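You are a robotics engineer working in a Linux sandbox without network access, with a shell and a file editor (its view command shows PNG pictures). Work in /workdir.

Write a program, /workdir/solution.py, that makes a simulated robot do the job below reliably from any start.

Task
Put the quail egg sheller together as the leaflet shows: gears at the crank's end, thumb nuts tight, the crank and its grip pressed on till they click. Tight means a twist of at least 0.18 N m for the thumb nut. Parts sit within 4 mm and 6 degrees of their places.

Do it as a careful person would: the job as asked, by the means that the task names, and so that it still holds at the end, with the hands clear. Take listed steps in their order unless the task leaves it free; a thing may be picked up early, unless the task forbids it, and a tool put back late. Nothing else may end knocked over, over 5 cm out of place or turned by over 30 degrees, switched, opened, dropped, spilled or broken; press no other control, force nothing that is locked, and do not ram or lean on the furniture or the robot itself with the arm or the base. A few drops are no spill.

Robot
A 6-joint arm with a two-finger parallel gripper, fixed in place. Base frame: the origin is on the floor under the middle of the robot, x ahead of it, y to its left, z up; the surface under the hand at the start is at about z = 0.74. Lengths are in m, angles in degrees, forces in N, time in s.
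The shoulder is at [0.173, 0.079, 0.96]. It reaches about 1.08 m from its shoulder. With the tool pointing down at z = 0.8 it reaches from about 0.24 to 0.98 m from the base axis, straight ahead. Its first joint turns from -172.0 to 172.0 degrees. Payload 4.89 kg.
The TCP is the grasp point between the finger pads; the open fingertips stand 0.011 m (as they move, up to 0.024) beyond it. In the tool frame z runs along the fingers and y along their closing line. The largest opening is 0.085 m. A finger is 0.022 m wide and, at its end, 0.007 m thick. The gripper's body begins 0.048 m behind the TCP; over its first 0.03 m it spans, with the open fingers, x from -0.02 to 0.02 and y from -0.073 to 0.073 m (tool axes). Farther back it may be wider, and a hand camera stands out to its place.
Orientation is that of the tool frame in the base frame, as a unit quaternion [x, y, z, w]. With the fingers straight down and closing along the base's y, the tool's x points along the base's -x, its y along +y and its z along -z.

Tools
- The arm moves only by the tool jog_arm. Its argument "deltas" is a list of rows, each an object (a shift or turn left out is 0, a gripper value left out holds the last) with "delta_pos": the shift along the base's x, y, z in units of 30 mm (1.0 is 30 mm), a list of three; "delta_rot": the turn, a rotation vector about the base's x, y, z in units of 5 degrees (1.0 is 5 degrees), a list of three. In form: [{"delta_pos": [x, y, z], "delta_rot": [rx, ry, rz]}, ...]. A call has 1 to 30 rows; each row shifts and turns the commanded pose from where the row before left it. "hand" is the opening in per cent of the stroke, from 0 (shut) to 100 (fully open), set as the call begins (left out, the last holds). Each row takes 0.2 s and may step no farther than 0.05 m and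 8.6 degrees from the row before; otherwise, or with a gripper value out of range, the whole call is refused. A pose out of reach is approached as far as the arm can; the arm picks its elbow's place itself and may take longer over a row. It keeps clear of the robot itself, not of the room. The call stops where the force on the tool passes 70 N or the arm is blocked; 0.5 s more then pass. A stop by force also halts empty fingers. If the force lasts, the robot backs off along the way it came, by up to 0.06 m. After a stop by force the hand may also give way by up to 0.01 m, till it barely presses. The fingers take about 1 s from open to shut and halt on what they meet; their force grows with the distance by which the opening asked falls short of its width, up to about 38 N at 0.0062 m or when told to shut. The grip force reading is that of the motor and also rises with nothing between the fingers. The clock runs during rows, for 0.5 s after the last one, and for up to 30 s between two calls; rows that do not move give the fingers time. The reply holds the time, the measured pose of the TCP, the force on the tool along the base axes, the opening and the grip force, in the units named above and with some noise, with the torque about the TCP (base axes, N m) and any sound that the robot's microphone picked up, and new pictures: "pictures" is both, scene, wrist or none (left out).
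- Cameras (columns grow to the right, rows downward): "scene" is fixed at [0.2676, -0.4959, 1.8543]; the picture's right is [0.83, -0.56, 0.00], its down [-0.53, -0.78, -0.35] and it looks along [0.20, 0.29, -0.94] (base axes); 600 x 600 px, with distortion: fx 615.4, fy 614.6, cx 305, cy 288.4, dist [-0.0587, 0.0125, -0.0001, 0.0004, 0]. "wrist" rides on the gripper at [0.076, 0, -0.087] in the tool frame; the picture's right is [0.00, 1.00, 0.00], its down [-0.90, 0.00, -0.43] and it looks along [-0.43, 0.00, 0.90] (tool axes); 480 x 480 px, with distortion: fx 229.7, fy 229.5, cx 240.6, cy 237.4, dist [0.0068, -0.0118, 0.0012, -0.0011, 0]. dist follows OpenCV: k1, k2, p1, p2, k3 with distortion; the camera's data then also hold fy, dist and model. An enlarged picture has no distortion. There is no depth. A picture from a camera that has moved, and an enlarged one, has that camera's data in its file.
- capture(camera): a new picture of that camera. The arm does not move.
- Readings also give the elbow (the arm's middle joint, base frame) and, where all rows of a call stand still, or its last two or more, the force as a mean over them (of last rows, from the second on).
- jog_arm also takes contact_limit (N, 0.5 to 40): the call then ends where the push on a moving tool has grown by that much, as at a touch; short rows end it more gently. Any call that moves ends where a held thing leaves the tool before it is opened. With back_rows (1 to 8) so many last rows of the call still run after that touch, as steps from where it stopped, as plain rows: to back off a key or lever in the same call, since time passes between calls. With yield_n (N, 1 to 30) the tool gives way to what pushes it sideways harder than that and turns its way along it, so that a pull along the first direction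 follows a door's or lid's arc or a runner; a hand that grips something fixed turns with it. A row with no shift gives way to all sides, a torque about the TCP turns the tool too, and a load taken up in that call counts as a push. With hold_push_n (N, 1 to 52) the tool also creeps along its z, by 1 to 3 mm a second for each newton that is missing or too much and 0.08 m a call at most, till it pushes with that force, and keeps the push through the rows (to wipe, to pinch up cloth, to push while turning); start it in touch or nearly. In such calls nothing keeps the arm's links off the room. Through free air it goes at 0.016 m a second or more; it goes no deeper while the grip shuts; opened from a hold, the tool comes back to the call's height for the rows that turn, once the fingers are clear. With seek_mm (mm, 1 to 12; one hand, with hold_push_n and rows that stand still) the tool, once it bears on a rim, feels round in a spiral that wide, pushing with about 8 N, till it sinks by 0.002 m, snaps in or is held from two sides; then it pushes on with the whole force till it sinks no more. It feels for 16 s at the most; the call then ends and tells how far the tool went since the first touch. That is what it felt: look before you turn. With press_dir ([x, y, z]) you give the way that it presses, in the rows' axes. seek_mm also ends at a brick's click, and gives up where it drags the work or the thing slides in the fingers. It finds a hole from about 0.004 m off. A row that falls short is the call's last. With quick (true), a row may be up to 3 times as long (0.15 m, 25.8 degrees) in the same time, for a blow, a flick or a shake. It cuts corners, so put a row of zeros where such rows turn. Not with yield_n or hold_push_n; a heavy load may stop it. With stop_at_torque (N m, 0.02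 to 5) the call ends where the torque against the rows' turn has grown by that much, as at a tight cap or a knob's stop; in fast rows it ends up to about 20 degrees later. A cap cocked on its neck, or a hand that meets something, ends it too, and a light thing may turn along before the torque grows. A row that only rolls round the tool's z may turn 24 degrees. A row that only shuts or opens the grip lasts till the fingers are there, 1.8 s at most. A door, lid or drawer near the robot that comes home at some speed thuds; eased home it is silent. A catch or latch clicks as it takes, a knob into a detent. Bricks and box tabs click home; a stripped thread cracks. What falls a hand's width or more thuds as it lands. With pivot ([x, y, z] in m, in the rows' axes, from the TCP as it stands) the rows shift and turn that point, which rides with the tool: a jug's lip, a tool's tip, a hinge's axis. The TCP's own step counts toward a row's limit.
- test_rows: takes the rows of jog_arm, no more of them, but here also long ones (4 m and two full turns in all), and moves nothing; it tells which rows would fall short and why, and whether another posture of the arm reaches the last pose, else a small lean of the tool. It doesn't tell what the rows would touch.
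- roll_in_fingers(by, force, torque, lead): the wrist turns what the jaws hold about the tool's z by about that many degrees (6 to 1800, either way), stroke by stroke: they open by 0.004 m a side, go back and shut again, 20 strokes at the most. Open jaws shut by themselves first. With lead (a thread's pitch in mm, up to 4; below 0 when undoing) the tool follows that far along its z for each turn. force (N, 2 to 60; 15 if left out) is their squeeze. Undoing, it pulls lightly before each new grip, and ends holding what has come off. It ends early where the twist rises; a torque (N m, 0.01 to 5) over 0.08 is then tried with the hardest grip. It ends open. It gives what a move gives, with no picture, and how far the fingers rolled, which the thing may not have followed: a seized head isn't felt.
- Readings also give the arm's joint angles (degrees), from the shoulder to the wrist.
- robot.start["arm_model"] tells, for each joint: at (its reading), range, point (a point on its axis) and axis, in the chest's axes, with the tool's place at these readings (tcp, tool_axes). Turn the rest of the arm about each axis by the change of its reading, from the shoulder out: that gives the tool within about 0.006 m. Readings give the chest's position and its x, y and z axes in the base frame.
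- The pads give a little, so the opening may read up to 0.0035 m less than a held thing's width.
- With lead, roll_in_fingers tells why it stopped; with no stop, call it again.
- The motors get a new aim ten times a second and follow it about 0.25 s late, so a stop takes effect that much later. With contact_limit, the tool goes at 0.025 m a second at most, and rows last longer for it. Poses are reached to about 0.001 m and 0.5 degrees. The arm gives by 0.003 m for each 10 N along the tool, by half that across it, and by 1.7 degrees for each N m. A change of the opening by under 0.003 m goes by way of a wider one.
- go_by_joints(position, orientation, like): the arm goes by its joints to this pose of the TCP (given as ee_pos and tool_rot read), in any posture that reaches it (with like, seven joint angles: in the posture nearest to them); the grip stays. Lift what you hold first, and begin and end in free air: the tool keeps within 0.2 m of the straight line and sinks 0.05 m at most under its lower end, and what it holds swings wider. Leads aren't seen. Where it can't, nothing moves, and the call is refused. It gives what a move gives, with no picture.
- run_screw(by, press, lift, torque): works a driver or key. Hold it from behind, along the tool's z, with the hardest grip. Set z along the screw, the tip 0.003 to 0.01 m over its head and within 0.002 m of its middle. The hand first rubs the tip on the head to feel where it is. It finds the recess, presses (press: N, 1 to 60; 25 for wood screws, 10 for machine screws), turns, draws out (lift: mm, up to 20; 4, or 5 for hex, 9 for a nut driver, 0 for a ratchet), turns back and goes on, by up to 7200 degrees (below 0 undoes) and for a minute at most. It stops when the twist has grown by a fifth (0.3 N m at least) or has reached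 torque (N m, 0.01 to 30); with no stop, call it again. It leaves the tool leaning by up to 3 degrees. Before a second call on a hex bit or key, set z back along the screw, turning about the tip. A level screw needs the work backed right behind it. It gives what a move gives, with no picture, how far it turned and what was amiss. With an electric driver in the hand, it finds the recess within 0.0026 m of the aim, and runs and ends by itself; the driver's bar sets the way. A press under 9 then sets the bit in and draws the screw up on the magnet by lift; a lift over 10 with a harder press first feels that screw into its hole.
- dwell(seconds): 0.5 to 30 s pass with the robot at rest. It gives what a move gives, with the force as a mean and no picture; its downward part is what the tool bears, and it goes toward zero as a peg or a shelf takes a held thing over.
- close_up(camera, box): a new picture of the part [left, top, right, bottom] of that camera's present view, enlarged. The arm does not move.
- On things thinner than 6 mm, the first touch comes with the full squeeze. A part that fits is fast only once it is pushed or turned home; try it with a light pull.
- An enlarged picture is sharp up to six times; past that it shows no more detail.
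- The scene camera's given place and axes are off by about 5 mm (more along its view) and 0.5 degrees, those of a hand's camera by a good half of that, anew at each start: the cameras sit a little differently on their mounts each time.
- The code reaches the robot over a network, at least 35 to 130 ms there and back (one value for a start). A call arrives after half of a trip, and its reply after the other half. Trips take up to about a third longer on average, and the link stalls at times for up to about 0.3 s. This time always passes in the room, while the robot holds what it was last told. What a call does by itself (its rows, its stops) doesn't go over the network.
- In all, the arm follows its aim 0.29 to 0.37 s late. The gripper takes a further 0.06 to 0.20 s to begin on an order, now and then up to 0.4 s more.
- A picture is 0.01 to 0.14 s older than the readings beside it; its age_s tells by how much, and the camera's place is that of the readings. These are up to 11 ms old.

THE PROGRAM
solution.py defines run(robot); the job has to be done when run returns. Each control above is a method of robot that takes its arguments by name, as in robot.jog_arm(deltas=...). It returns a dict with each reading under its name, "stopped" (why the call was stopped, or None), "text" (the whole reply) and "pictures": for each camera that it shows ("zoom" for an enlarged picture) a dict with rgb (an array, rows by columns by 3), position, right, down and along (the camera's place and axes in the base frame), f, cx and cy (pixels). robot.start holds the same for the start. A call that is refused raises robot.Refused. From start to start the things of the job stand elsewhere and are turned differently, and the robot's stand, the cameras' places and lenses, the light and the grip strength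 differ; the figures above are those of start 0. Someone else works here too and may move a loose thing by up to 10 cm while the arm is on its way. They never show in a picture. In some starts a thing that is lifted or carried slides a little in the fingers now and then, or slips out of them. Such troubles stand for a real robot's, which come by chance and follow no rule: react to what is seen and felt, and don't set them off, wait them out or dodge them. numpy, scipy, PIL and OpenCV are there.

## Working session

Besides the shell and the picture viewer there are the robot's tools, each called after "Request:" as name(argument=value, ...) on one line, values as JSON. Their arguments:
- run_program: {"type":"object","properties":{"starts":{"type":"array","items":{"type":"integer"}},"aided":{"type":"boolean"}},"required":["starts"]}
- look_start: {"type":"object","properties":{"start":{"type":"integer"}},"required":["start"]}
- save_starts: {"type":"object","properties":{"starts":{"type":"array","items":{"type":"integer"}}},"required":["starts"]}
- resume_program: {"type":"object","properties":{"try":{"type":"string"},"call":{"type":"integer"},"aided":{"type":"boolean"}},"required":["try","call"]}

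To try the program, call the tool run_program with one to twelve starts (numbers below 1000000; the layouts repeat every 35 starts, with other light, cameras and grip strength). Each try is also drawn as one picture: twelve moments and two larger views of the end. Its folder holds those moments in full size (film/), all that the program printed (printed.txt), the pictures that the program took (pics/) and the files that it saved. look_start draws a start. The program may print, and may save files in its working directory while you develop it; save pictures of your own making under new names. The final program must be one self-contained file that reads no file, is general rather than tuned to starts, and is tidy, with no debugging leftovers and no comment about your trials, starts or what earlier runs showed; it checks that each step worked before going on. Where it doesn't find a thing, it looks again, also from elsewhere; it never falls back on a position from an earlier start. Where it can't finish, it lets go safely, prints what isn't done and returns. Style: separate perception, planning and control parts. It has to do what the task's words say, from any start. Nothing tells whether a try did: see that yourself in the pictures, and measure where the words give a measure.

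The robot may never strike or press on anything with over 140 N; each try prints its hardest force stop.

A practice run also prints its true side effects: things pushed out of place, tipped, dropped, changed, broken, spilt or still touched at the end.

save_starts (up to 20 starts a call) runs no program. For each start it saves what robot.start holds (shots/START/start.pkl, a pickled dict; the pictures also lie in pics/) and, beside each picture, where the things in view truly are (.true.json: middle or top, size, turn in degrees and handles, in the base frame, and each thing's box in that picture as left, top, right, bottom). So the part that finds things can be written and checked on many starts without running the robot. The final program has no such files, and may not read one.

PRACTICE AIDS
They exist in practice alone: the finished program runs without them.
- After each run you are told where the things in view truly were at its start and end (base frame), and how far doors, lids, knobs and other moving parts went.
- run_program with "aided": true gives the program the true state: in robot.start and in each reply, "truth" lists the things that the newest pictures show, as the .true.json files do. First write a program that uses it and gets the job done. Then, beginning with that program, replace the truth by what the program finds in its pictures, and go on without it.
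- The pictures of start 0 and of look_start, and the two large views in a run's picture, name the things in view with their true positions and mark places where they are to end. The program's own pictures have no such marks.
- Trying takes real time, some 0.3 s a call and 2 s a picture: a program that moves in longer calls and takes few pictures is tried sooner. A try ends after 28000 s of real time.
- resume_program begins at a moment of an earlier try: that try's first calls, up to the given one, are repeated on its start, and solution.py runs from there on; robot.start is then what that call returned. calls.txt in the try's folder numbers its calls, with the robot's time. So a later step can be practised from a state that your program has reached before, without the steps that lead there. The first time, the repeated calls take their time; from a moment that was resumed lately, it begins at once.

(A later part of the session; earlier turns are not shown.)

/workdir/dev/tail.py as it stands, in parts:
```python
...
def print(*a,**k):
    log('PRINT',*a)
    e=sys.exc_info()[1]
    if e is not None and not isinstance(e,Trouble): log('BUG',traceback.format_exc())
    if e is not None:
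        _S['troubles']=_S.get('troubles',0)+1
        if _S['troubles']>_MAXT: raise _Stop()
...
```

View /workdir/runs/024_start221/film.png

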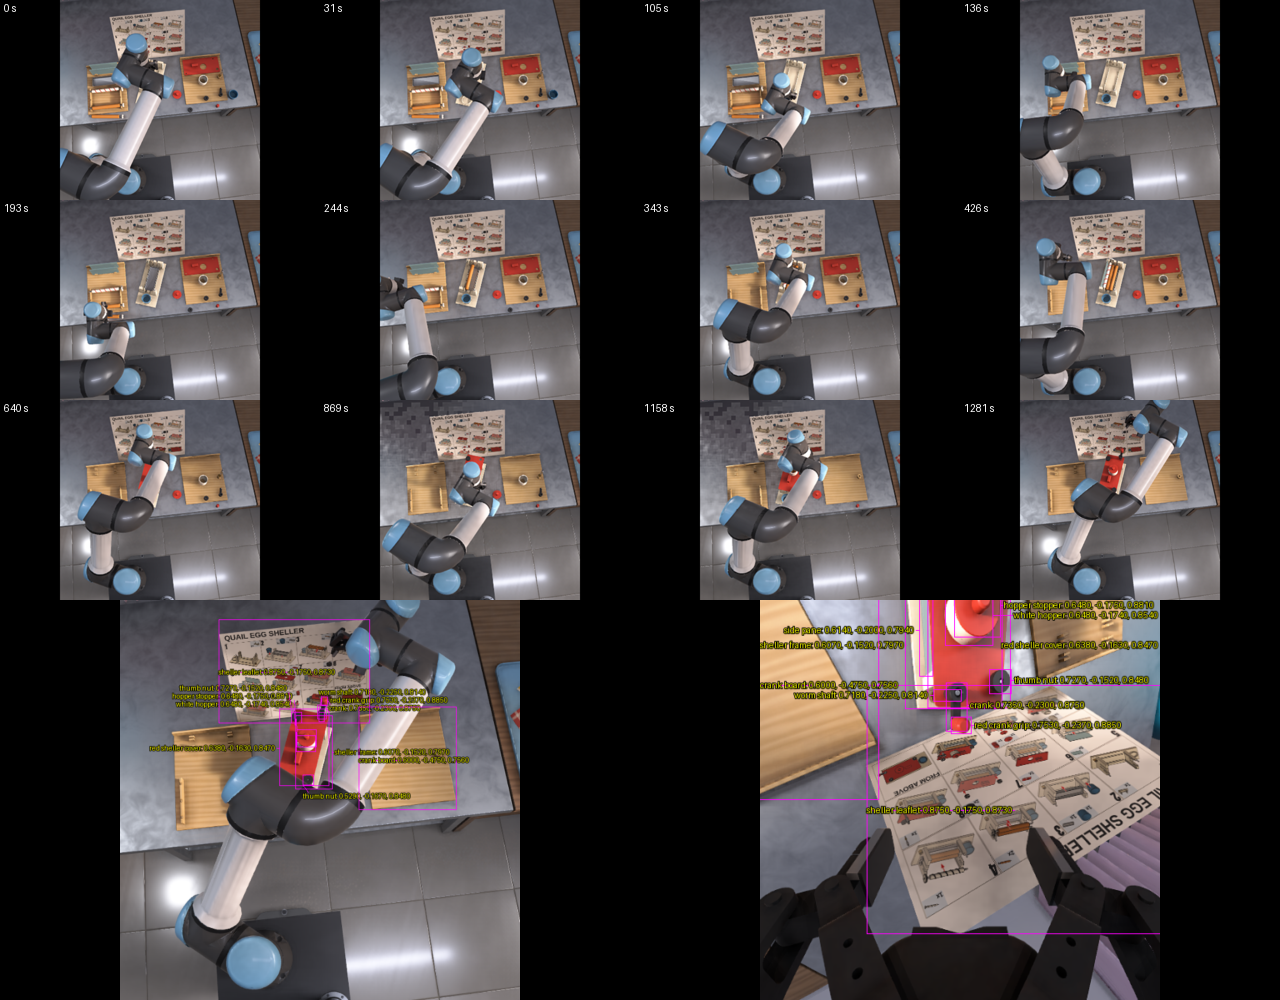

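Request:
run_program(starts=[223,224,225,226,227,228,229,230,231,232,233,238])

```text
start 223: the program ran to its end; ended at 1379 s after 566 calls; force stops 0; side effects: none; picture: runs/025_start223/film.png
truly, at the start (base frame, m): sheller frame middle [0.669, -0.268, 0.797], turned -91.0 degrees; rubber roller middle [0.468, 0.018, 0.771], turned -83.0 degrees; rubber roller middle [0.517, 0.024, 0.771], turned -83.0 degrees; feed spiral middle [0.571, 0.031, 0.771], turned -83.0 degrees; shell pan middle [0.634, 0.037, 0.759], turned -83.0 degrees; side pane middle [0.686, 0.044, 0.79], turned -83.0 degrees; side pane middle [0.718, 0.047, 0.79], turned -83.0 degrees; red sheller cover middle [0.685, -0.575, 0.762], turned -90.0 degrees; white hopper middle [0.502, -0.353, 0.761], turned -42.0 degrees; hopper stopper middle [0.67, -0.739, 0.753], turned -162.0 degrees; blue egg catcher middle [0.544, -0.493, 0.769], turned -175.0 degrees; worm shaft middle [0.6, -0.673, 0.81], turned -90.0 degrees; thumb nut middle [0.459, -0.45, 0.758], turned -36.0 degrees; thumb nut middle [0.488, -0.54, 0.758], turned -90.0 degrees; crank middle [0.518, -0.592, 0.762], turned -90.0 degrees; red crank grip middle [0.428, -0.561, 0.753], turned 59.0 degrees
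truly, at the end (base frame, m): sheller frame middle [0.669, -0.268, 0.797], turned -91.0 degrees; side pane middle [0.626, -0.289, 0.794], turned -91.0 degrees; red sheller cover middle [0.669, -0.3, 0.847], turned -91.0 degrees; white hopper middle [0.662, -0.311, 0.854], turned -67.0 degrees; hopper stopper middle [0.662, -0.31, 0.881], turned -138.0 degrees; blue egg catcher middle [0.67, -0.157, 0.773], turned 133.0 degrees; worm shaft middle [0.636, -0.396, 0.814], turned -68.0 degrees; thumb nut middle [0.708, -0.381, 0.848], turned -56.0 degrees; thumb nut middle [0.63, -0.199, 0.848], turned -81.0 degrees; crank middle [0.636, -0.413, 0.875], turned -91.0 degrees; red crank grip middle [0.636, -0.433, 0.885], turned -8.0 degrees; sheller leaflet middle [0.904, -0.309, 0.873], turned -99.0 degrees; crank board middle [0.6, -0.575, 0.756], turned -90.0 degrees; roller board middle [0.59, 0.032, 0.758], turned -83.0 degrees
The sheller is put together.

start 224: the program ran to its end; ended at 1422 s after 603 calls; force stops 0; side effects: none; picture: runs/025_start224/film.png
truly, at the start (base frame, m): sheller frame middle [0.708, -0.18, 0.797], turned -88.0 degrees; rubber roller middle [0.527, 0.109, 0.771], turned -91.0 degrees; rubber roller middle [0.577, 0.108, 0.771], turned -91.0 degrees; feed spiral middle [0.511, -0.139, 0.753], turned 96.0 degrees; shell pan middle [0.694, 0.106, 0.759], turned -91.0 degrees; side pane middle [0.747, 0.105, 0.79], turned -91.0 degrees; side pane middle [0.779, 0.105, 0.79], turned -91.0 degrees; red sheller cover middle [0.735, -0.475, 0.762], turned -90.0 degrees; white hopper middle [0.521, -0.314, 0.761], turned 89.0 degrees; hopper stopper middle [0.619, -0.667, 0.753], turned -8.0 degrees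; blue egg catcher middle [0.635, -0.376, 0.769], turned 4.0 degrees; worm shaft middle [0.65, -0.573, 0.81], turned -90.0 degrees; thumb nut middle [0.477, -0.37, 0.748], turned -84.0 degrees; thumb nut middle [0.473, -0.422, 0.748], turned 91.0 degrees; crank middle [0.542, -0.5, 0.762], turned 144.0 degrees; red crank grip middle [0.469, -0.551, 0.753], turned 140.0 degrees
truly, at the end (base frame, m): sheller frame middle [0.708, -0.18, 0.797], turned -88.0 degrees; side pane middle [0.666, -0.204, 0.794], turned 92.0 degrees; red sheller cover middle [0.709, -0.211, 0.847], turned -88.0 degrees; white hopper middle [0.703, -0.224, 0.854], turned 56.0 degrees; hopper stopper middle [0.703, -0.223, 0.881], turned 25.0 degrees; blue egg catcher middle [0.703, -0.07, 0.773], turned -54.0 degrees; worm shaft middle [0.682, -0.309, 0.814], turned -84.0 degrees; thumb nut middle [0.665, -0.113, 0.848], turned -123.0 degrees; thumb nut middle [0.752, -0.291, 0.848], turned -125.0 degrees; crank middle [0.682, -0.325, 0.875], turned -87.0 degrees; red crank grip middle [0.683, -0.345, 0.885], turned 92.0 degrees; crank board middle [0.65, -0.475, 0.756], turned -90.0 degrees; sheller leaflet middle [0.92, -0.123, 0.873], turned -90.0 degrees
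second pane: it does not go in
The sheller is put together.

start 225: the program ran to its end; ended at 1264 s after 501 calls; force stops 0; side effects: none; picture: runs/025_start225/film.png
truly, at the start (base frame, m): sheller frame middle [0.635, -0.274, 0.797], turned -79.0 degrees; rubber roller middle [0.425, 0.052, 0.751], turned -85.0 degrees; rubber roller middle [0.533, 0.021, 0.771], turned -90.0 degrees; feed spiral middle [0.587, 0.021, 0.771], turned -90.0 degrees; shell pan middle [0.65, 0.02, 0.759], turned -90.0 degrees; side pane middle [0.703, 0.02, 0.79], turned -90.0 degrees; side pane middle [0.735, 0.02, 0.79], turned -90.0 degrees; red sheller cover middle [0.685, -0.575, 0.762], turned -90.0 degrees; white hopper middle [0.453, -0.364, 0.761], turned -103.0 degrees; hopper stopper middle [0.575, -0.57, 0.763], turned -90.0 degrees; blue egg catcher middle [0.49, -0.727, 0.759], turned 21.0 degrees; worm shaft middle [0.6, -0.673, 0.81], turned -90.0 degrees; thumb nut middle [0.429, -0.478, 0.748], turned -107.0 degrees; thumb nut middle [0.462, -0.531, 0.758], turned 38.0 degrees; crank middle [0.518, -0.591, 0.762], turned -90.0 degrees; red crank grip middle [0.421, -0.63, 0.753], turned 109.0 degrees
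truly, at the end (base frame, m): sheller frame middle [0.635, -0.274, 0.797], turned -79.0 degrees; side pane middle [0.597, -0.304, 0.794], turned 101.0 degrees; red sheller cover middle [0.642, -0.306, 0.847], turned -79.0 degrees; white hopper middle [0.638, -0.318, 0.854], turned -117.0 degrees; hopper stopper middle [0.637, -0.318, 0.881], turned -72.0 degrees; blue egg catcher middle [0.614, -0.166, 0.773], turned 3.0 degrees; worm shaft middle [0.629, -0.406, 0.814], turned -82.0 degrees; thumb nut middle [0.696, -0.376, 0.848], turned 122.0 degrees; thumb nut middle [0.582, -0.215, 0.848], turned 50.0 degrees; crank middle [0.632, -0.423, 0.875], turned -81.0 degrees; red crank grip middle [0.636, -0.443, 0.884], turned 69.0 degrees; sheller leaflet middle [0.895, -0.336, 0.873], turned -82.0 degrees; crank board middle [0.6, -0.575, 0.756], turned -90.0 degrees; roller board middle [0.605, 0.02, 0.758], turned -90.0 degrees
The sheller is put together.

start 226: the program ran to its end; ended at 1502 s after 615 calls; force stops 0; side effects: none; picture: runs/025_start226/film.png
truly, at the start (base frame, m): sheller frame middle [0.687, -0.177, 0.797], turned -90.0 degrees; rubber roller middle [0.513, 0.138, 0.771], turned -84.0 degrees; rubber roller middle [0.562, 0.143, 0.771], turned -84.0 degrees; feed spiral middle [0.616, 0.148, 0.771], turned -84.0 degrees; shell pan middle [0.679, 0.154, 0.759], turned -84.0 degrees; side pane middle [0.732, 0.159, 0.79], turned -84.0 degrees; side pane middle [0.763, 0.163, 0.79], turned -84.0 degrees; red sheller cover middle [0.735, -0.475, 0.762], turned -90.0 degrees; white hopper middle [0.495, -0.186, 0.761], turned -155.0 degrees; hopper stopper middle [0.484, -0.303, 0.753], turned 45.0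 degrees; blue egg catcher middle [0.627, -0.482, 0.769], turned -78.0 degrees; worm shaft middle [0.65, -0.573, 0.81], turned -90.0 degrees; thumb nut middle [0.569, -0.41, 0.758], turned -50.0 degrees; thumb nut middle [0.506, -0.426, 0.758], turned -19.0 degrees; crank middle [0.478, -0.494, 0.758], turned 171.0 degrees; red crank grip middle [0.459, -0.598, 0.753], turned 79.0 degrees
truly, at the end (base frame, m): sheller frame middle [0.686, -0.177, 0.797], turned -90.0 degrees; side pane middle [0.643, -0.199, 0.794], turned 90.0 degrees; red sheller cover middle [0.686, -0.208, 0.847], turned -90.0 degrees; white hopper middle [0.679, -0.221, 0.854], turned 169.0 degrees; hopper stopper middle [0.679, -0.221, 0.881], turned 68.0 degrees; blue egg catcher middle [0.686, -0.066, 0.773], turned -132.0 degrees; worm shaft middle [0.654, -0.305, 0.814], turned -69.0 degrees; thumb nut middle [0.646, -0.108, 0.848], turned -75.0 degrees; thumb nut middle [0.726, -0.289, 0.848], turned -22.0 degrees; crank middle [0.654, -0.322, 0.875], turned -90.0 degrees; red crank grip middle [0.654, -0.341, 0.885], turned 66.0 degrees; sheller leaflet middle [0.948, -0.134, 0.873], turned -81.0 degrees; crank board middle [0.65, -0.475, 0.756], turned -90.0 degrees
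pan: it has slipped out of the fingers
The sheller is put together.

start 227: the program ran to its end; ended at 1736 s after 791 calls; force stops 0; side effects: none; picture: runs/025_start227/film.png
truly, at the start (base frame, m): sheller frame middle [0.618, -0.168, 0.797], turned -85.0 degrees; rubber roller middle [0.462, 0.162, 0.771], turned -90.0 degrees; rubber roller middle [0.512, 0.162, 0.771], turned -90.0 degrees; feed spiral middle [0.566, 0.162, 0.771], turned -90.0 degrees; shell pan middle [0.629, 0.161, 0.759], turned -90.0 degrees; side pane middle [0.682, 0.162, 0.79], turned -90.0 degrees; side pane middle [0.714, 0.162, 0.79], turned -90.0 degrees; red sheller cover middle [0.685, -0.475, 0.762], turned -90.0 degrees; white hopper middle [0.582, -0.408, 0.771], turned 9.0 degrees; hopper stopper middle [0.436, -0.553, 0.759], turned 6.0 degrees; blue egg catcher middle [0.434, -0.257, 0.759], turned -9.0 degrees; worm shaft middle [0.6, -0.573, 0.81], turned -90.0 degrees; thumb nut middle [0.423, -0.37, 0.748], turned 68.0 degrees; thumb nut middle [0.522, -0.456, 0.758], turned -100.0 degrees; crank middle [0.518, -0.579, 0.762], turned -79.0 degrees; red crank grip middle [0.425, -0.478, 0.749], turned 85.0 degrees
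truly, at the end (base frame, m): sheller frame middle [0.617, -0.168, 0.797], turned -85.0 degrees; rubber roller middle [0.608, -0.194, 0.788], turned -85.0 degrees; side pane middle [0.577, -0.194, 0.794], turned 95.0 degrees; red sheller cover middle [0.62, -0.2, 0.847], turned -85.0 degrees; white hopper middle [0.615, -0.213, 0.854], turned -8.0 degrees; hopper stopper middle [0.615, -0.213, 0.881], turned 35.0 degrees; blue egg catcher middle [0.606, -0.057, 0.773], turned -51.0 degrees; worm shaft middle [0.597, -0.298, 0.814], turned -76.0 degrees; thumb nut middle [0.668, -0.276, 0.848], turned 16.0 degrees; thumb nut middle [0.571, -0.103, 0.848], turned -106.0 degrees; crank middle [0.598, -0.316, 0.875], turned -87.0 degrees; red crank grip middle [0.599, -0.335, 0.885], turned -1.0 degrees; sheller leaflet middle [0.901, -0.138, 0.873], turned -101.0 degrees; roller board middle [0.584, 0.161, 0.758], turned -90.0 degrees; crank board middle [0.6, -0.475, 0.756], turned -90.0 degrees
second roller: it has slipped out of the fingers
first pane: it does not go in
second pane: it does not go in
grip: it does not sit in its place
The sheller is put together.

start 228: the program ran to its end; ended at 1318 s after 531 calls; force stops 0; side effects: none; picture: runs/025_start228/film.png
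truly, at the start (base frame, m): sheller frame middle [0.551, -0.229, 0.797], turned -95.0 degrees; rubber roller middle [0.51, 0.068, 0.761], turned -95.0 degrees; rubber roller middle [0.414, 0.106, 0.771], turned -96.0 degrees; feed spiral middle [0.468, 0.101, 0.771], turned -96.0 degrees; shell pan middle [0.359, -0.149, 0.749], turned -92.0 degrees; side pane middle [0.583, 0.089, 0.79], turned -96.0 degrees; side pane middle [0.615, 0.085, 0.79], turned -96.0 degrees; red sheller cover middle [0.585, -0.525, 0.762], turned -90.0 degrees; white hopper middle [0.352, -0.292, 0.761], turned 135.0 degrees; hopper stopper middle [0.475, -0.52, 0.763], turned -90.0 degrees; blue egg catcher middle [0.407, -0.67, 0.765], turned -136.0 degrees; worm shaft middle [0.5, -0.623, 0.81], turned -90.0 degrees; thumb nut middle [0.326, -0.437, 0.748], turned 2.0 degrees; thumb nut middle [0.374, -0.462, 0.758], turned 130.0 degrees; crank middle [0.418, -0.541, 0.762], turned -90.0 degrees; red crank grip middle [0.311, -0.53, 0.753], turned -167.0 degrees
truly, at the end (base frame, m): sheller frame middle [0.551, -0.229, 0.797], turned -94.0 degrees; side pane middle [0.507, -0.249, 0.794], turned 86.0 degrees; red sheller cover middle [0.548, -0.261, 0.847], turned -94.0 degrees; white hopper middle [0.542, -0.272, 0.854], turned 105.0 degrees; hopper stopper middle [0.541, -0.272, 0.881], turned -59.0 degrees; blue egg catcher middle [0.56, -0.119, 0.773], turned -165.0 degrees; worm shaft middle [0.509, -0.355, 0.814], turned -69.0 degrees; thumb nut middle [0.582, -0.345, 0.848], turned -64.0 degrees; thumb nut middle [0.516, -0.158, 0.848], turned 137.0 degrees; crank middle [0.507, -0.372, 0.875], turned -94.0 degrees; red crank grip middle [0.506, -0.392, 0.885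], turned -169.0 degrees; sheller leaflet middle [0.779, -0.168, 0.873], turned -89.0 degrees; crank board middle [0.5, -0.525, 0.756], turned -90.0 degrees
The sheller is put together.

start 229: the program ran to its end; ended at 1239 s after 489 calls; force stops 0; side effects: none; picture: runs/025_start229/film.png
truly, at the start (base frame, m): sheller frame middle [0.55, -0.126, 0.797], turned -82.0 degrees; rubber roller middle [0.382, 0.192, 0.771], turned -90.0 degrees; rubber roller middle [0.432, 0.192, 0.771], turned -90.0 degrees; feed spiral middle [0.486, 0.192, 0.771], turned -90.0 degrees; shell pan middle [0.549, 0.192, 0.759], turned -90.0 degrees; side pane middle [0.602, 0.192, 0.79], turned -90.0 degrees; side pane middle [0.634, 0.192, 0.79], turned -90.0 degrees; red sheller cover middle [0.585, -0.425, 0.762], turned -90.0 degrees; white hopper middle [0.351, -0.239, 0.761], turned -114.0 degrees; hopper stopper middle [0.483, -0.464, 0.763], turned 48.0 degrees; blue egg catcher middle [0.376, -0.564, 0.766], turned -132.0 degrees; worm shaft middle [0.5, -0.523, 0.81], turned -90.0 degrees; thumb nut middle [0.41, -0.345, 0.758], turned 7.0 degrees; thumb nut middle [0.327, -0.372, 0.748], turned -143.0 degrees; crank middle [0.418, -0.442, 0.762], turned -90.0 degrees; red crank grip middle [0.36, -0.421, 0.763], turned -60.0 degrees
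truly, at the end (base frame, m): sheller frame middle [0.55, -0.126, 0.797], turned -82.0 degrees; side pane middle [0.511, -0.154, 0.794], turned 98.0 degrees; red sheller cover middle [0.554, -0.158, 0.847], turned -82.0 degrees; white hopper middle [0.55, -0.171, 0.854], turned -129.0 degrees; hopper stopper middle [0.549, -0.17, 0.881], turned 72.0 degrees; blue egg catcher middle [0.534, -0.016, 0.773], turned -149.0 degrees; worm shaft middle [0.537, -0.258, 0.814], turned -77.0 degrees; thumb nut middle [0.501, -0.064, 0.848], turned 2.0 degrees; thumb nut middle [0.605, -0.232, 0.848], turned 167.0 degrees; crank middle [0.539, -0.275, 0.875], turned -83.0 degrees; red crank grip middle [0.542, -0.294, 0.885], turned -57.0 degrees; sheller leaflet middle [0.804, -0.178, 0.873], turned -96.0 degrees; crank board middle [0.5, -0.425, 0.756], turned -90.0 degrees
The sheller is put together.

start 230: the program ran to its end; ended at 1390 s after 536 calls; force stops 0; side effects: none; picture: runs/025_start230/film.png
truly, at the start (base frame, m): sheller frame middle [0.678, -0.226, 0.797], turned -87.0 degrees; rubber roller middle [0.52, 0.073, 0.771], turned -81.0 degrees; rubber roller middle [0.57, 0.081, 0.771], turned -81.0 degrees; feed spiral middle [0.623, 0.089, 0.771], turned -81.0 degrees; shell pan middle [0.685, 0.098, 0.759], turned -81.0 degrees; side pane middle [0.738, 0.107, 0.79], turned -81.0 degrees; side pane middle [0.769, 0.112, 0.79], turned -81.0 degrees; red sheller cover middle [0.735, -0.525, 0.762], turned -90.0 degrees; white hopper middle [0.515, -0.235, 0.761], turned 94.0 degrees; hopper stopper middle [0.672, -0.701, 0.753], turned -47.0 degrees; blue egg catcher middle [0.561, -0.708, 0.759], turned 40.0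 degrees; worm shaft middle [0.65, -0.623, 0.81], turned -90.0 degrees; thumb nut middle [0.566, -0.379, 0.748], turned 174.0 degrees; thumb nut middle [0.515, -0.413, 0.758], turned 95.0 degrees; crank middle [0.568, -0.541, 0.762], turned -90.0 degrees; red crank grip middle [0.477, -0.525, 0.749], turned -90.0 degrees
truly, at the end (base frame, m): sheller frame middle [0.678, -0.226, 0.797], turned -87.0 degrees; side pane middle [0.636, -0.25, 0.794], turned -87.0 degrees; red sheller cover middle [0.678, -0.257, 0.847], turned -87.0 degrees; white hopper middle [0.674, -0.269, 0.854], turned 66.0 degrees; hopper stopper middle [0.673, -0.269, 0.881], turned -30.0 degrees; blue egg catcher middle [0.672, -0.114, 0.773], turned 3.0 degrees; worm shaft middle [0.652, -0.354, 0.814], turned -63.0 degrees; thumb nut middle [0.634, -0.159, 0.848], turned 67.0 degrees; thumb nut middle [0.723, -0.336, 0.848], turned 66.0 degrees; crank middle [0.652, -0.371, 0.875], turned -87.0 degrees; red crank grip middle [0.653, -0.39, 0.885], turned -82.0 degrees; sheller leaflet middle [0.955, -0.183, 0.873], turned -89.0 degrees; crank board middle [0.65, -0.525, 0.756], turned -90.0 degrees; roller board middle [0.639, 0.091, 0.758], turned -81.0 degrees
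The sheller is put together.

start 231: the program ran to its end; ended at 1278 s after 501 calls; force stops 0; side effects: none; picture: runs/025_start231/film.png
truly, at the start (base frame, m): sheller frame middle [0.739, -0.184, 0.797], turned -92.0 degrees; rubber roller middle [0.561, 0.134, 0.771], turned -91.0 degrees; rubber roller middle [0.611, 0.133, 0.771], turned -91.0 degrees; feed spiral middle [0.665, 0.132, 0.771], turned -91.0 degrees; shell pan middle [0.728, 0.129, 0.759], turned -91.0 degrees; side pane middle [0.781, 0.128, 0.79], turned -91.0 degrees; side pane middle [0.813, 0.128, 0.79], turned -91.0 degrees; red sheller cover middle [0.785, -0.475, 0.762], turned -90.0 degrees; white hopper middle [0.681, -0.626, 0.762], turned 7.0 degrees; hopper stopper middle [0.576, -0.654, 0.753], turned 102.0 degrees; blue egg catcher middle [0.536, -0.543, 0.765], turned 174.0 degrees; worm shaft middle [0.7, -0.573, 0.81], turned -90.0 degrees; thumb nut middle [0.55, -0.27, 0.748], turned 154.0 degrees; thumb nut middle [0.588, -0.44, 0.758], turned -90.0 degrees; crank middle [0.618, -0.492, 0.762], turned -90.0 degrees; red crank grip middle [0.534, -0.468, 0.753], turned 113.0 degrees
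truly, at the end (base frame, m): sheller frame middle [0.739, -0.184, 0.797], turned -92.0 degrees; rubber roller middle [0.75, -0.21, 0.788], turned -92.0 degrees; rubber roller middle [0.727, -0.21, 0.788], turned -92.0 degrees; feed spiral middle [0.764, -0.211, 0.814], turned -92.0 degrees; side pane middle [0.695, -0.206, 0.794], turned 88.0 degrees; red sheller cover middle [0.737, -0.217, 0.847], turned -92.0 degrees; white hopper middle [0.731, -0.228, 0.854], turned 10.0 degrees; hopper stopper middle [0.732, -0.228, 0.881], turned 135.0 degrees; blue egg catcher middle [0.742, -0.074, 0.773], turned 127.0 degrees; worm shaft middle [0.703, -0.312, 0.814], turned -69.0 degrees; thumb nut middle [0.776, -0.298, 0.848], turned 128.0 degrees; thumb nut middle [0.701, -0.114, 0.848], turned -103.0 degrees; crank middle [0.702, -0.329, 0.875], turned -92.0 degrees; red crank grip middle [0.702, -0.349, 0.885], turned 71.0 degrees; crank board middle [0.7, -0.475, 0.756], turned -90.0 degrees; sheller leaflet middle [1.008, -0.132, 0.873], turned -90.0 degrees
The sheller is put together.

start 232: the program ran to its end; ended at 1304 s after 502 calls; force stops 0; side effects: none; picture: runs/025_start232/film.png
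truly, at the start (base frame, m): sheller frame middle [0.725, -0.118, 0.797], turned -87.0 degrees; rubber roller middle [0.573, 0.183, 0.771], turned -94.0 degrees; rubber roller middle [0.623, 0.18, 0.771], turned -94.0 degrees; feed spiral middle [0.677, 0.176, 0.771], turned -94.0 degrees; shell pan middle [0.739, 0.172, 0.759], turned -94.0 degrees; side pane middle [0.792, 0.168, 0.79], turned -94.0 degrees; side pane middle [0.824, 0.166, 0.79], turned -94.0 degrees; red sheller cover middle [0.792, -0.416, 0.762], turned -90.0 degrees; white hopper middle [0.581, -0.199, 0.761], turned 149.0 degrees; hopper stopper middle [0.678, -0.328, 0.763], turned -45.0 degrees; blue egg catcher middle [0.717, -0.588, 0.759], turned -4.0 degrees; worm shaft middle [0.708, -0.514, 0.81], turned -90.0 degrees; thumb nut middle [0.56, -0.333, 0.758], turned 76.0 degrees; thumb nut middle [0.559, -0.399, 0.758], turned -55.0 degrees; crank middle [0.625, -0.433, 0.762], turned -90.0 degrees; red crank grip middle [0.522, -0.48, 0.753], turned 32.0 degrees
truly, at the end (base frame, m): sheller frame middle [0.725, -0.118, 0.797], turned -87.0 degrees; side pane middle [0.684, -0.143, 0.794], turned 93.0 degrees; red sheller cover middle [0.727, -0.15, 0.847], turned -87.0 degrees; white hopper middle [0.721, -0.163, 0.854], turned 103.0 degrees; hopper stopper middle [0.721, -0.164, 0.881], turned 3.0 degrees; blue egg catcher middle [0.72, -0.007, 0.773], turned -49.0 degrees; worm shaft middle [0.7, -0.248, 0.814], turned -69.0 degrees; thumb nut middle [0.682, -0.051, 0.848], turned 80.0 degrees; thumb nut middle [0.77, -0.228, 0.848], turned -60.0 degrees; crank middle [0.701, -0.265, 0.875], turned -88.0 degrees; red crank grip middle [0.702, -0.285, 0.885], turned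 -6.0 degrees; crank board middle [0.707, -0.416, 0.756], turned -90.0 degrees; sheller leaflet middle [0.995, -0.121, 0.873], turned -89.0 degrees
The sheller is put together.

start 233: the program ran to its end; ended at 1268 s after 502 calls; force stops 0; side effects: none; picture: runs/025_start233/film.png
truly, at the start (base frame, m): sheller frame middle [0.521, -0.169, 0.797], turned -88.0 degrees; rubber roller middle [0.369, 0.166, 0.771], turned -96.0 degrees; rubber roller middle [0.419, 0.16, 0.771], turned -96.0 degrees; feed spiral middle [0.473, 0.154, 0.771], turned -96.0 degrees; shell pan middle [0.535, 0.146, 0.759], turned -96.0 degrees; side pane middle [0.588, 0.141, 0.79], turned -96.0 degrees; side pane middle [0.62, 0.137, 0.79], turned -96.0 degrees; red sheller cover middle [0.585, -0.475, 0.762], turned -90.0 degrees; white hopper middle [0.336, -0.356, 0.766], turned -29.0 degrees; hopper stopper middle [0.638, -0.294, 0.753], turned 2.0 degrees; blue egg catcher middle [0.334, -0.602, 0.765], turned 147.0 degrees; worm shaft middle [0.5, -0.573, 0.81], turned -90.0 degrees; thumb nut middle [0.34, -0.272, 0.748], turned -89.0 degrees; thumb nut middle [0.419, -0.431, 0.758], turned -86.0 degrees; crank middle [0.39, -0.486, 0.762], turned 11.0 degrees; red crank grip middle [0.336, -0.506, 0.753], turned 106.0 degrees
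truly, at the end (base frame, m): sheller frame middle [0.521, -0.168, 0.797], turned -87.0 degrees; side pane middle [0.479, -0.192, 0.794], turned 93.0 degrees; red sheller cover middle [0.522, -0.201, 0.847], turned -88.0 degrees; white hopper middle [0.516, -0.214, 0.854], turned -44.0 degrees; hopper stopper middle [0.516, -0.214, 0.881], turned 22.0 degrees; blue egg catcher middle [0.516, -0.057, 0.773], turned 129.0 degrees; worm shaft middle [0.494, -0.298, 0.814], turned -73.0 degrees; thumb nut middle [0.566, -0.279, 0.848], turned -124.0 degrees; thumb nut middle [0.478, -0.102, 0.848], turned -86.0 degrees; crank middle [0.495, -0.316, 0.875], turned -88.0 degrees; red crank grip middle [0.495, -0.335, 0.885], turned 84.0 degrees; sheller leaflet middle [0.797, -0.199, 0.873], turned -89.0 degrees; crank board middle [0.5, -0.475, 0.756], turned -90.0 degrees
The sheller is put together.

start 238: the program ran to its end; ended at 1274 s after 507 calls; force stops 0; side effects: none; picture: runs/025_start238/film.png
truly, at the start (base frame, m): sheller frame middle [0.633, -0.112, 0.797], turned -89.0 degrees; rubber roller middle [0.427, 0.193, 0.751], turned 95.0 degrees; rubber roller middle [0.533, 0.171, 0.771], turned -90.0 degrees; feed spiral middle [0.815, 0.216, 0.753], turned -105.0 degrees; shell pan middle [0.65, 0.17, 0.759], turned -90.0 degrees; side pane middle [0.703, 0.17, 0.79], turned -90.0 degrees; side pane middle [0.735, 0.17, 0.79], turned -90.0 degrees; red sheller cover middle [0.685, -0.425, 0.762], turned -90.0 degrees; white hopper middle [0.462, -0.15, 0.761], turned 101.0 degrees; hopper stopper middle [0.508, -0.597, 0.753], turned 36.0 degrees; blue egg catcher middle [0.457, -0.34, 0.769], turned -77.0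 degrees; worm shaft middle [0.6, -0.523, 0.81], turned -90.0 degrees; thumb nut middle [0.515, -0.269, 0.748], turned 169.0 degrees; thumb nut middle [0.523, -0.315, 0.758], turned -99.0 degrees; crank middle [0.518, -0.442, 0.762], turned -90.0 degrees; red crank grip middle [0.437, -0.435, 0.753], turned -115.0 degrees
truly, at the end (base frame, m): sheller frame middle [0.632, -0.112, 0.797], turned -89.0 degrees; side pane middle [0.59, -0.135, 0.794], turned 91.0 degrees; red sheller cover middle [0.633, -0.144, 0.847], turned -89.0 degrees; white hopper middle [0.628, -0.157, 0.854], turned 68.0 degrees; hopper stopper middle [0.628, -0.156, 0.881], turned 68.0 degrees; blue egg catcher middle [0.631, -0.001, 0.773], turned -134.0 degrees; worm shaft middle [0.603, -0.241, 0.814], turned -63.0 degrees; thumb nut middle [0.674, -0.224, 0.848], turned -123.0 degrees; thumb nut middle [0.591, -0.044, 0.848], turned -91.0 degrees; crank middle [0.603, -0.258, 0.875], turned -89.0 degrees; red crank grip middle [0.604, -0.278, 0.885], turned -145.0 degrees; sheller leaflet middle [0.909, -0.16, 0.873], turned -83.0 degrees; crank board middle [0.6, -0.425, 0.756], turned -90.0 degrees
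pan: the pan has been moved
The sheller is put together.
```

```bash
cd /workdir && cat > tmp/check25.py <<'EOF'
import numpy as np
D={
223:((.669,-.268,-91),dict(cover=(.669,-.3),hopper=(.662,-.311),stopper=(.662,-.31),catcher=(.67,-.157),shaft=(.636,-.396),nutA=(.708,-.381),nutB=(.63,-.199),crank=(.636,-.413),grip=(.636,-.433),pane=(.626,-.289))),
224:((.708,-.18,-88),dict(cover=(.709,-.211),hopper=(.703,-.224),stopper=(.703,-.223),catcher=(.703,-.07),shaft=(.682,-.309),nutA=(.752,-.291),nutB=(.665,-.113),crank=(.682,-.325),grip=(.683,-.345),pane=(.666,-.204))),
225:((.635,-.274,-79),dict(cover=(.642,-.306),hopper=(.638,-.318),stopper=(.637,-.318),catcher=(.614,-.166),shaft=(.629,-.406),nutA=(.696,-.376),nutB=(.582,-.215),crank=(.632,-.423),grip=(.636,-.443),pane=(.597,-.304))),
226:((.686,-.177,-90),dict(cover=(.686,-.208),hopper=(.679,-.221),stopper=(.679,-.221),catcher=(.686,-.066),shaft=(.654,-.305),nutA=(.726,-.289),nutB=(.646,-.108),crank=(.654,-.322),grip=(.654,-.341),pane=(.643,-.199))),
227:((.617,-.168,-85),dict(cover=(.62,-.2),hopper=(.615,-.213),stopper=(.615,-.213),catcher=(.606,-.057),shaft=(.597,-.298),nutA=(.668,-.276),nutB=(.571,-.103),crank=(.598,-.316),grip=(.599,-.335),pane=(.577,-.194))),
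228:((.551,-.229,-94),dict(cover=(.548,-.261),hopper=(.542,-.272),stopper=(.541,-.272),catcher=(.56,-.119),shaft=(.509,-.355),nutA=(.582,-.345),nutB=(.516,-.158),crank=(.507,-.372),grip=(.506,-.392),pane=(.507,-.249))),
229:((.55,-.126,-82),dict(cover=(.554,-.158),hopper=(.55,-.171),stopper=(.549,-.17),catcher=(.534,-.016),shaft=(.537,-.258),nutA=(.605,-.232),nutB=(.501,-.064),crank=(.539,-.275),grip=(.542,-.294),pane=(.511,-.154))),
230:((.678,-.226,-87),dict(cover=(.678,-.257),hopper=(.674,-.269),stopper=(.673,-.269),catcher=(.672,-.114),shaft=(.652,-.354),nutA=(.723,-.336),nutB=(.634,-.159),crank=(.652,-.371),grip=(.653,-.39),pane=(.636,-.25))),
231:((.739,-.184,-92),dict(cover=(.737,-.217),hopper=(.731,-.228),stopper=(.732,-.228),catcher=(.742,-.074),shaft=(.703,-.312),nutA=(.776,-.298),nutB=(.701,-.114),crank=(.702,-.329),grip=(.702,-.349),pane=(.695,-.206))),
232:((.725,-.118,-87),dict(cover=(.727,-.15),hopper=(.721,-.163),stopper=(.721,-.164),catcher=(.72,-.007),shaft=(.7,-.248),nutA=(.77,-.228),nutB=(.682,-.051),crank=(.701,-.265),grip=(.702,-.285),pane=(.684,-.143))),
233:((.521,-.168,-87),dict(cover=(.522,-.201),hopper=(.516,-.214),stopper=(.516,-.214),catcher=(.516,-.057),shaft=(.494,-.298),nutA=(.566,-.279),nutB=(.478,-.102),crank=(.495,-.316),grip=(.495,-.335),pane=(.479,-.192))),
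238:((.632,-.112,-89),dict(cover=(.633,-.144),hopper=(.628,-.157),stopper=(.628,-.156),catcher=(.631,-.001),shaft=(.603,-.241),nutA=(.674,-.224),nutB=(.591,-.044),crank=(.603,-.258),grip=(.604,-.278),pane=(.59,-.135))),
}
out={}
for s,((x,y,a),parts) in D.items():
    c,sn=np.cos(np.radians(a)),np.sin(np.radians(a))
    for k,(px,py) in parts.items():
        dx,dy=px-x,py-y
        out.setdefault(k,[]).append((1e3*(c*dx+sn*dy),1e3*(-sn*dx+c*dy)))
for k,v in out.items():
    v=np.array(v);m=np.median(v,0)
    print(f"{k:8s} median {m.round(1)}  largest departure {np.linalg.norm(v-m,axis=1).max():.1f} mm")
EOF
python tmp/check25.py; cmp solution.py runs/025_start227/solution.py && echo "same file"; for d in runs/024_* runs/025_*; do n=$(grep -vc 'put together' $d/printed.txt); [ "$n" != 0 ] && { echo "== $d"; grep -v 'put together' $d/printed.txt; }; done; echo; grep -il thud runs/02[45]_*/calls.txt; head -5 runs/025_start227/calls.txt | cut -c1-200
```

```text
cover    median [32.1 -0. ]  largest departure 1.9 mm
hopper   median [44.1 -6.3]  largest departure 1.9 mm
stopper  median [43.8 -6.5]  largest departure 2.1 mm
catcher  median [-1.11e+02 -1.00e-01]  largest departure 1.5 mm
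shaft    median [128.5 -31.4]  largest departure 2.4 mm
nutA     median [112.4  40. ]  largest departure 1.5 mm
nutB     median [-68.5 -40.1]  largest departure 0.9 mm
crank    median [145.6 -31.7]  largest departure 2.8 mm
grip     median [165.4 -31.5]  largest departure 3.6 mm
pane     median [ 22.3 -42.7]  largest departure 1.3 mm
same file
== runs/024_start214
second pane: it does not go in
second nut: the fingers did not close on the nut
== runs/024_start215
hopper: it has slipped out of the fingers
== runs/024_start216
spiral: it has slipped out of the fingers
second nut: it has slipped out of the fingers
== runs/025_start224
second pane: it does not go in
== runs/025_start226
pan: it has slipped out of the fingers
== runs/025_start227
second roller: it has slipped out of the fingers
first pane: it does not go in
second pane: it does not go in
grip: it does not sit in its place
== runs/025_start238
pan: the pan has been moved

1 0.1 s close_up
2 1.4 s jog_arm
3 2.9 s jog_arm
4 3.0 s close_up
5 3.1 s close_up
```

View /workdir/runs/025_start227/film.png

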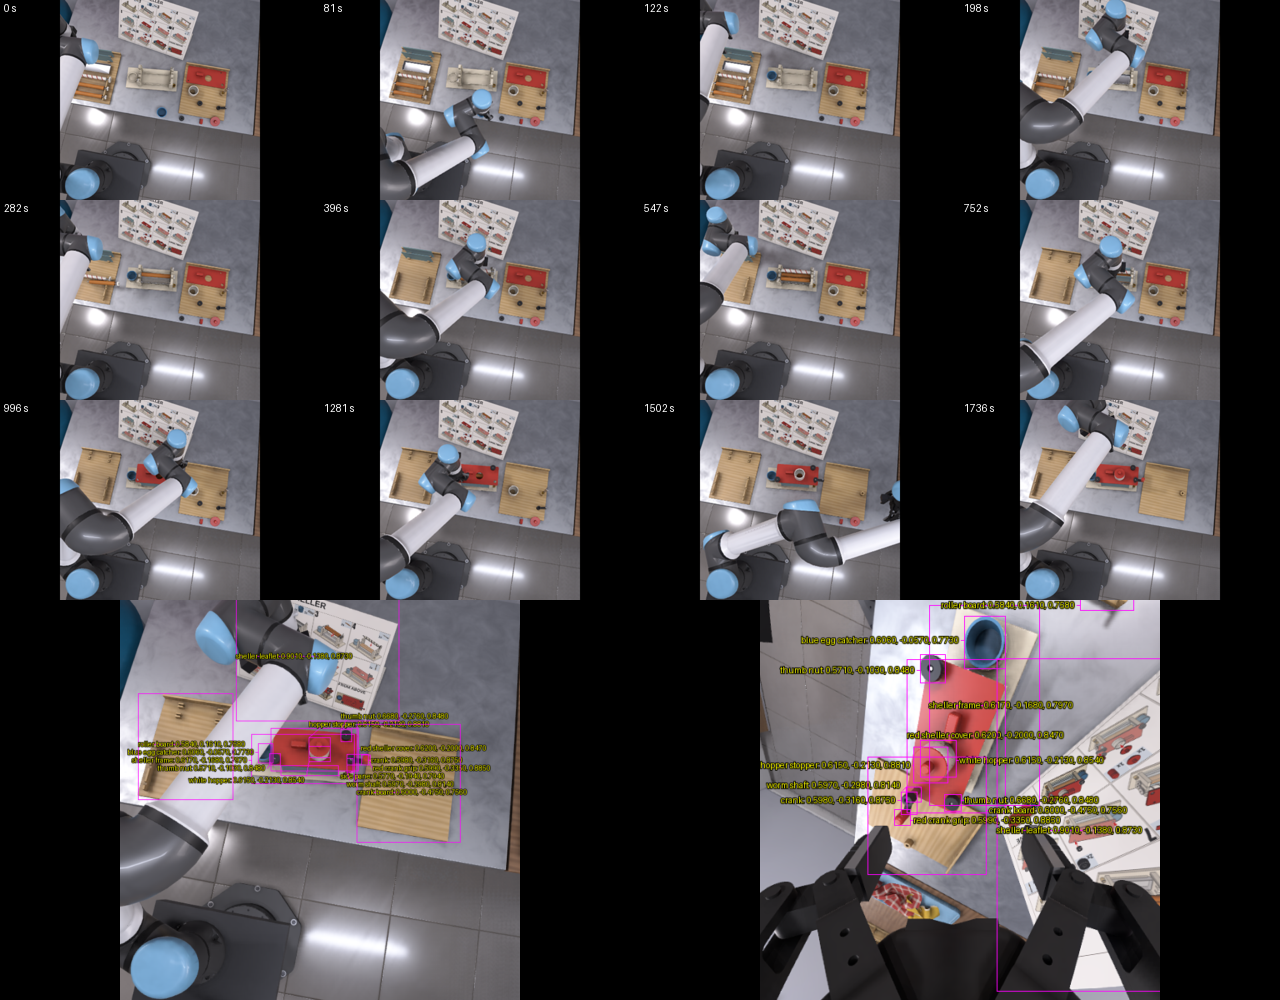

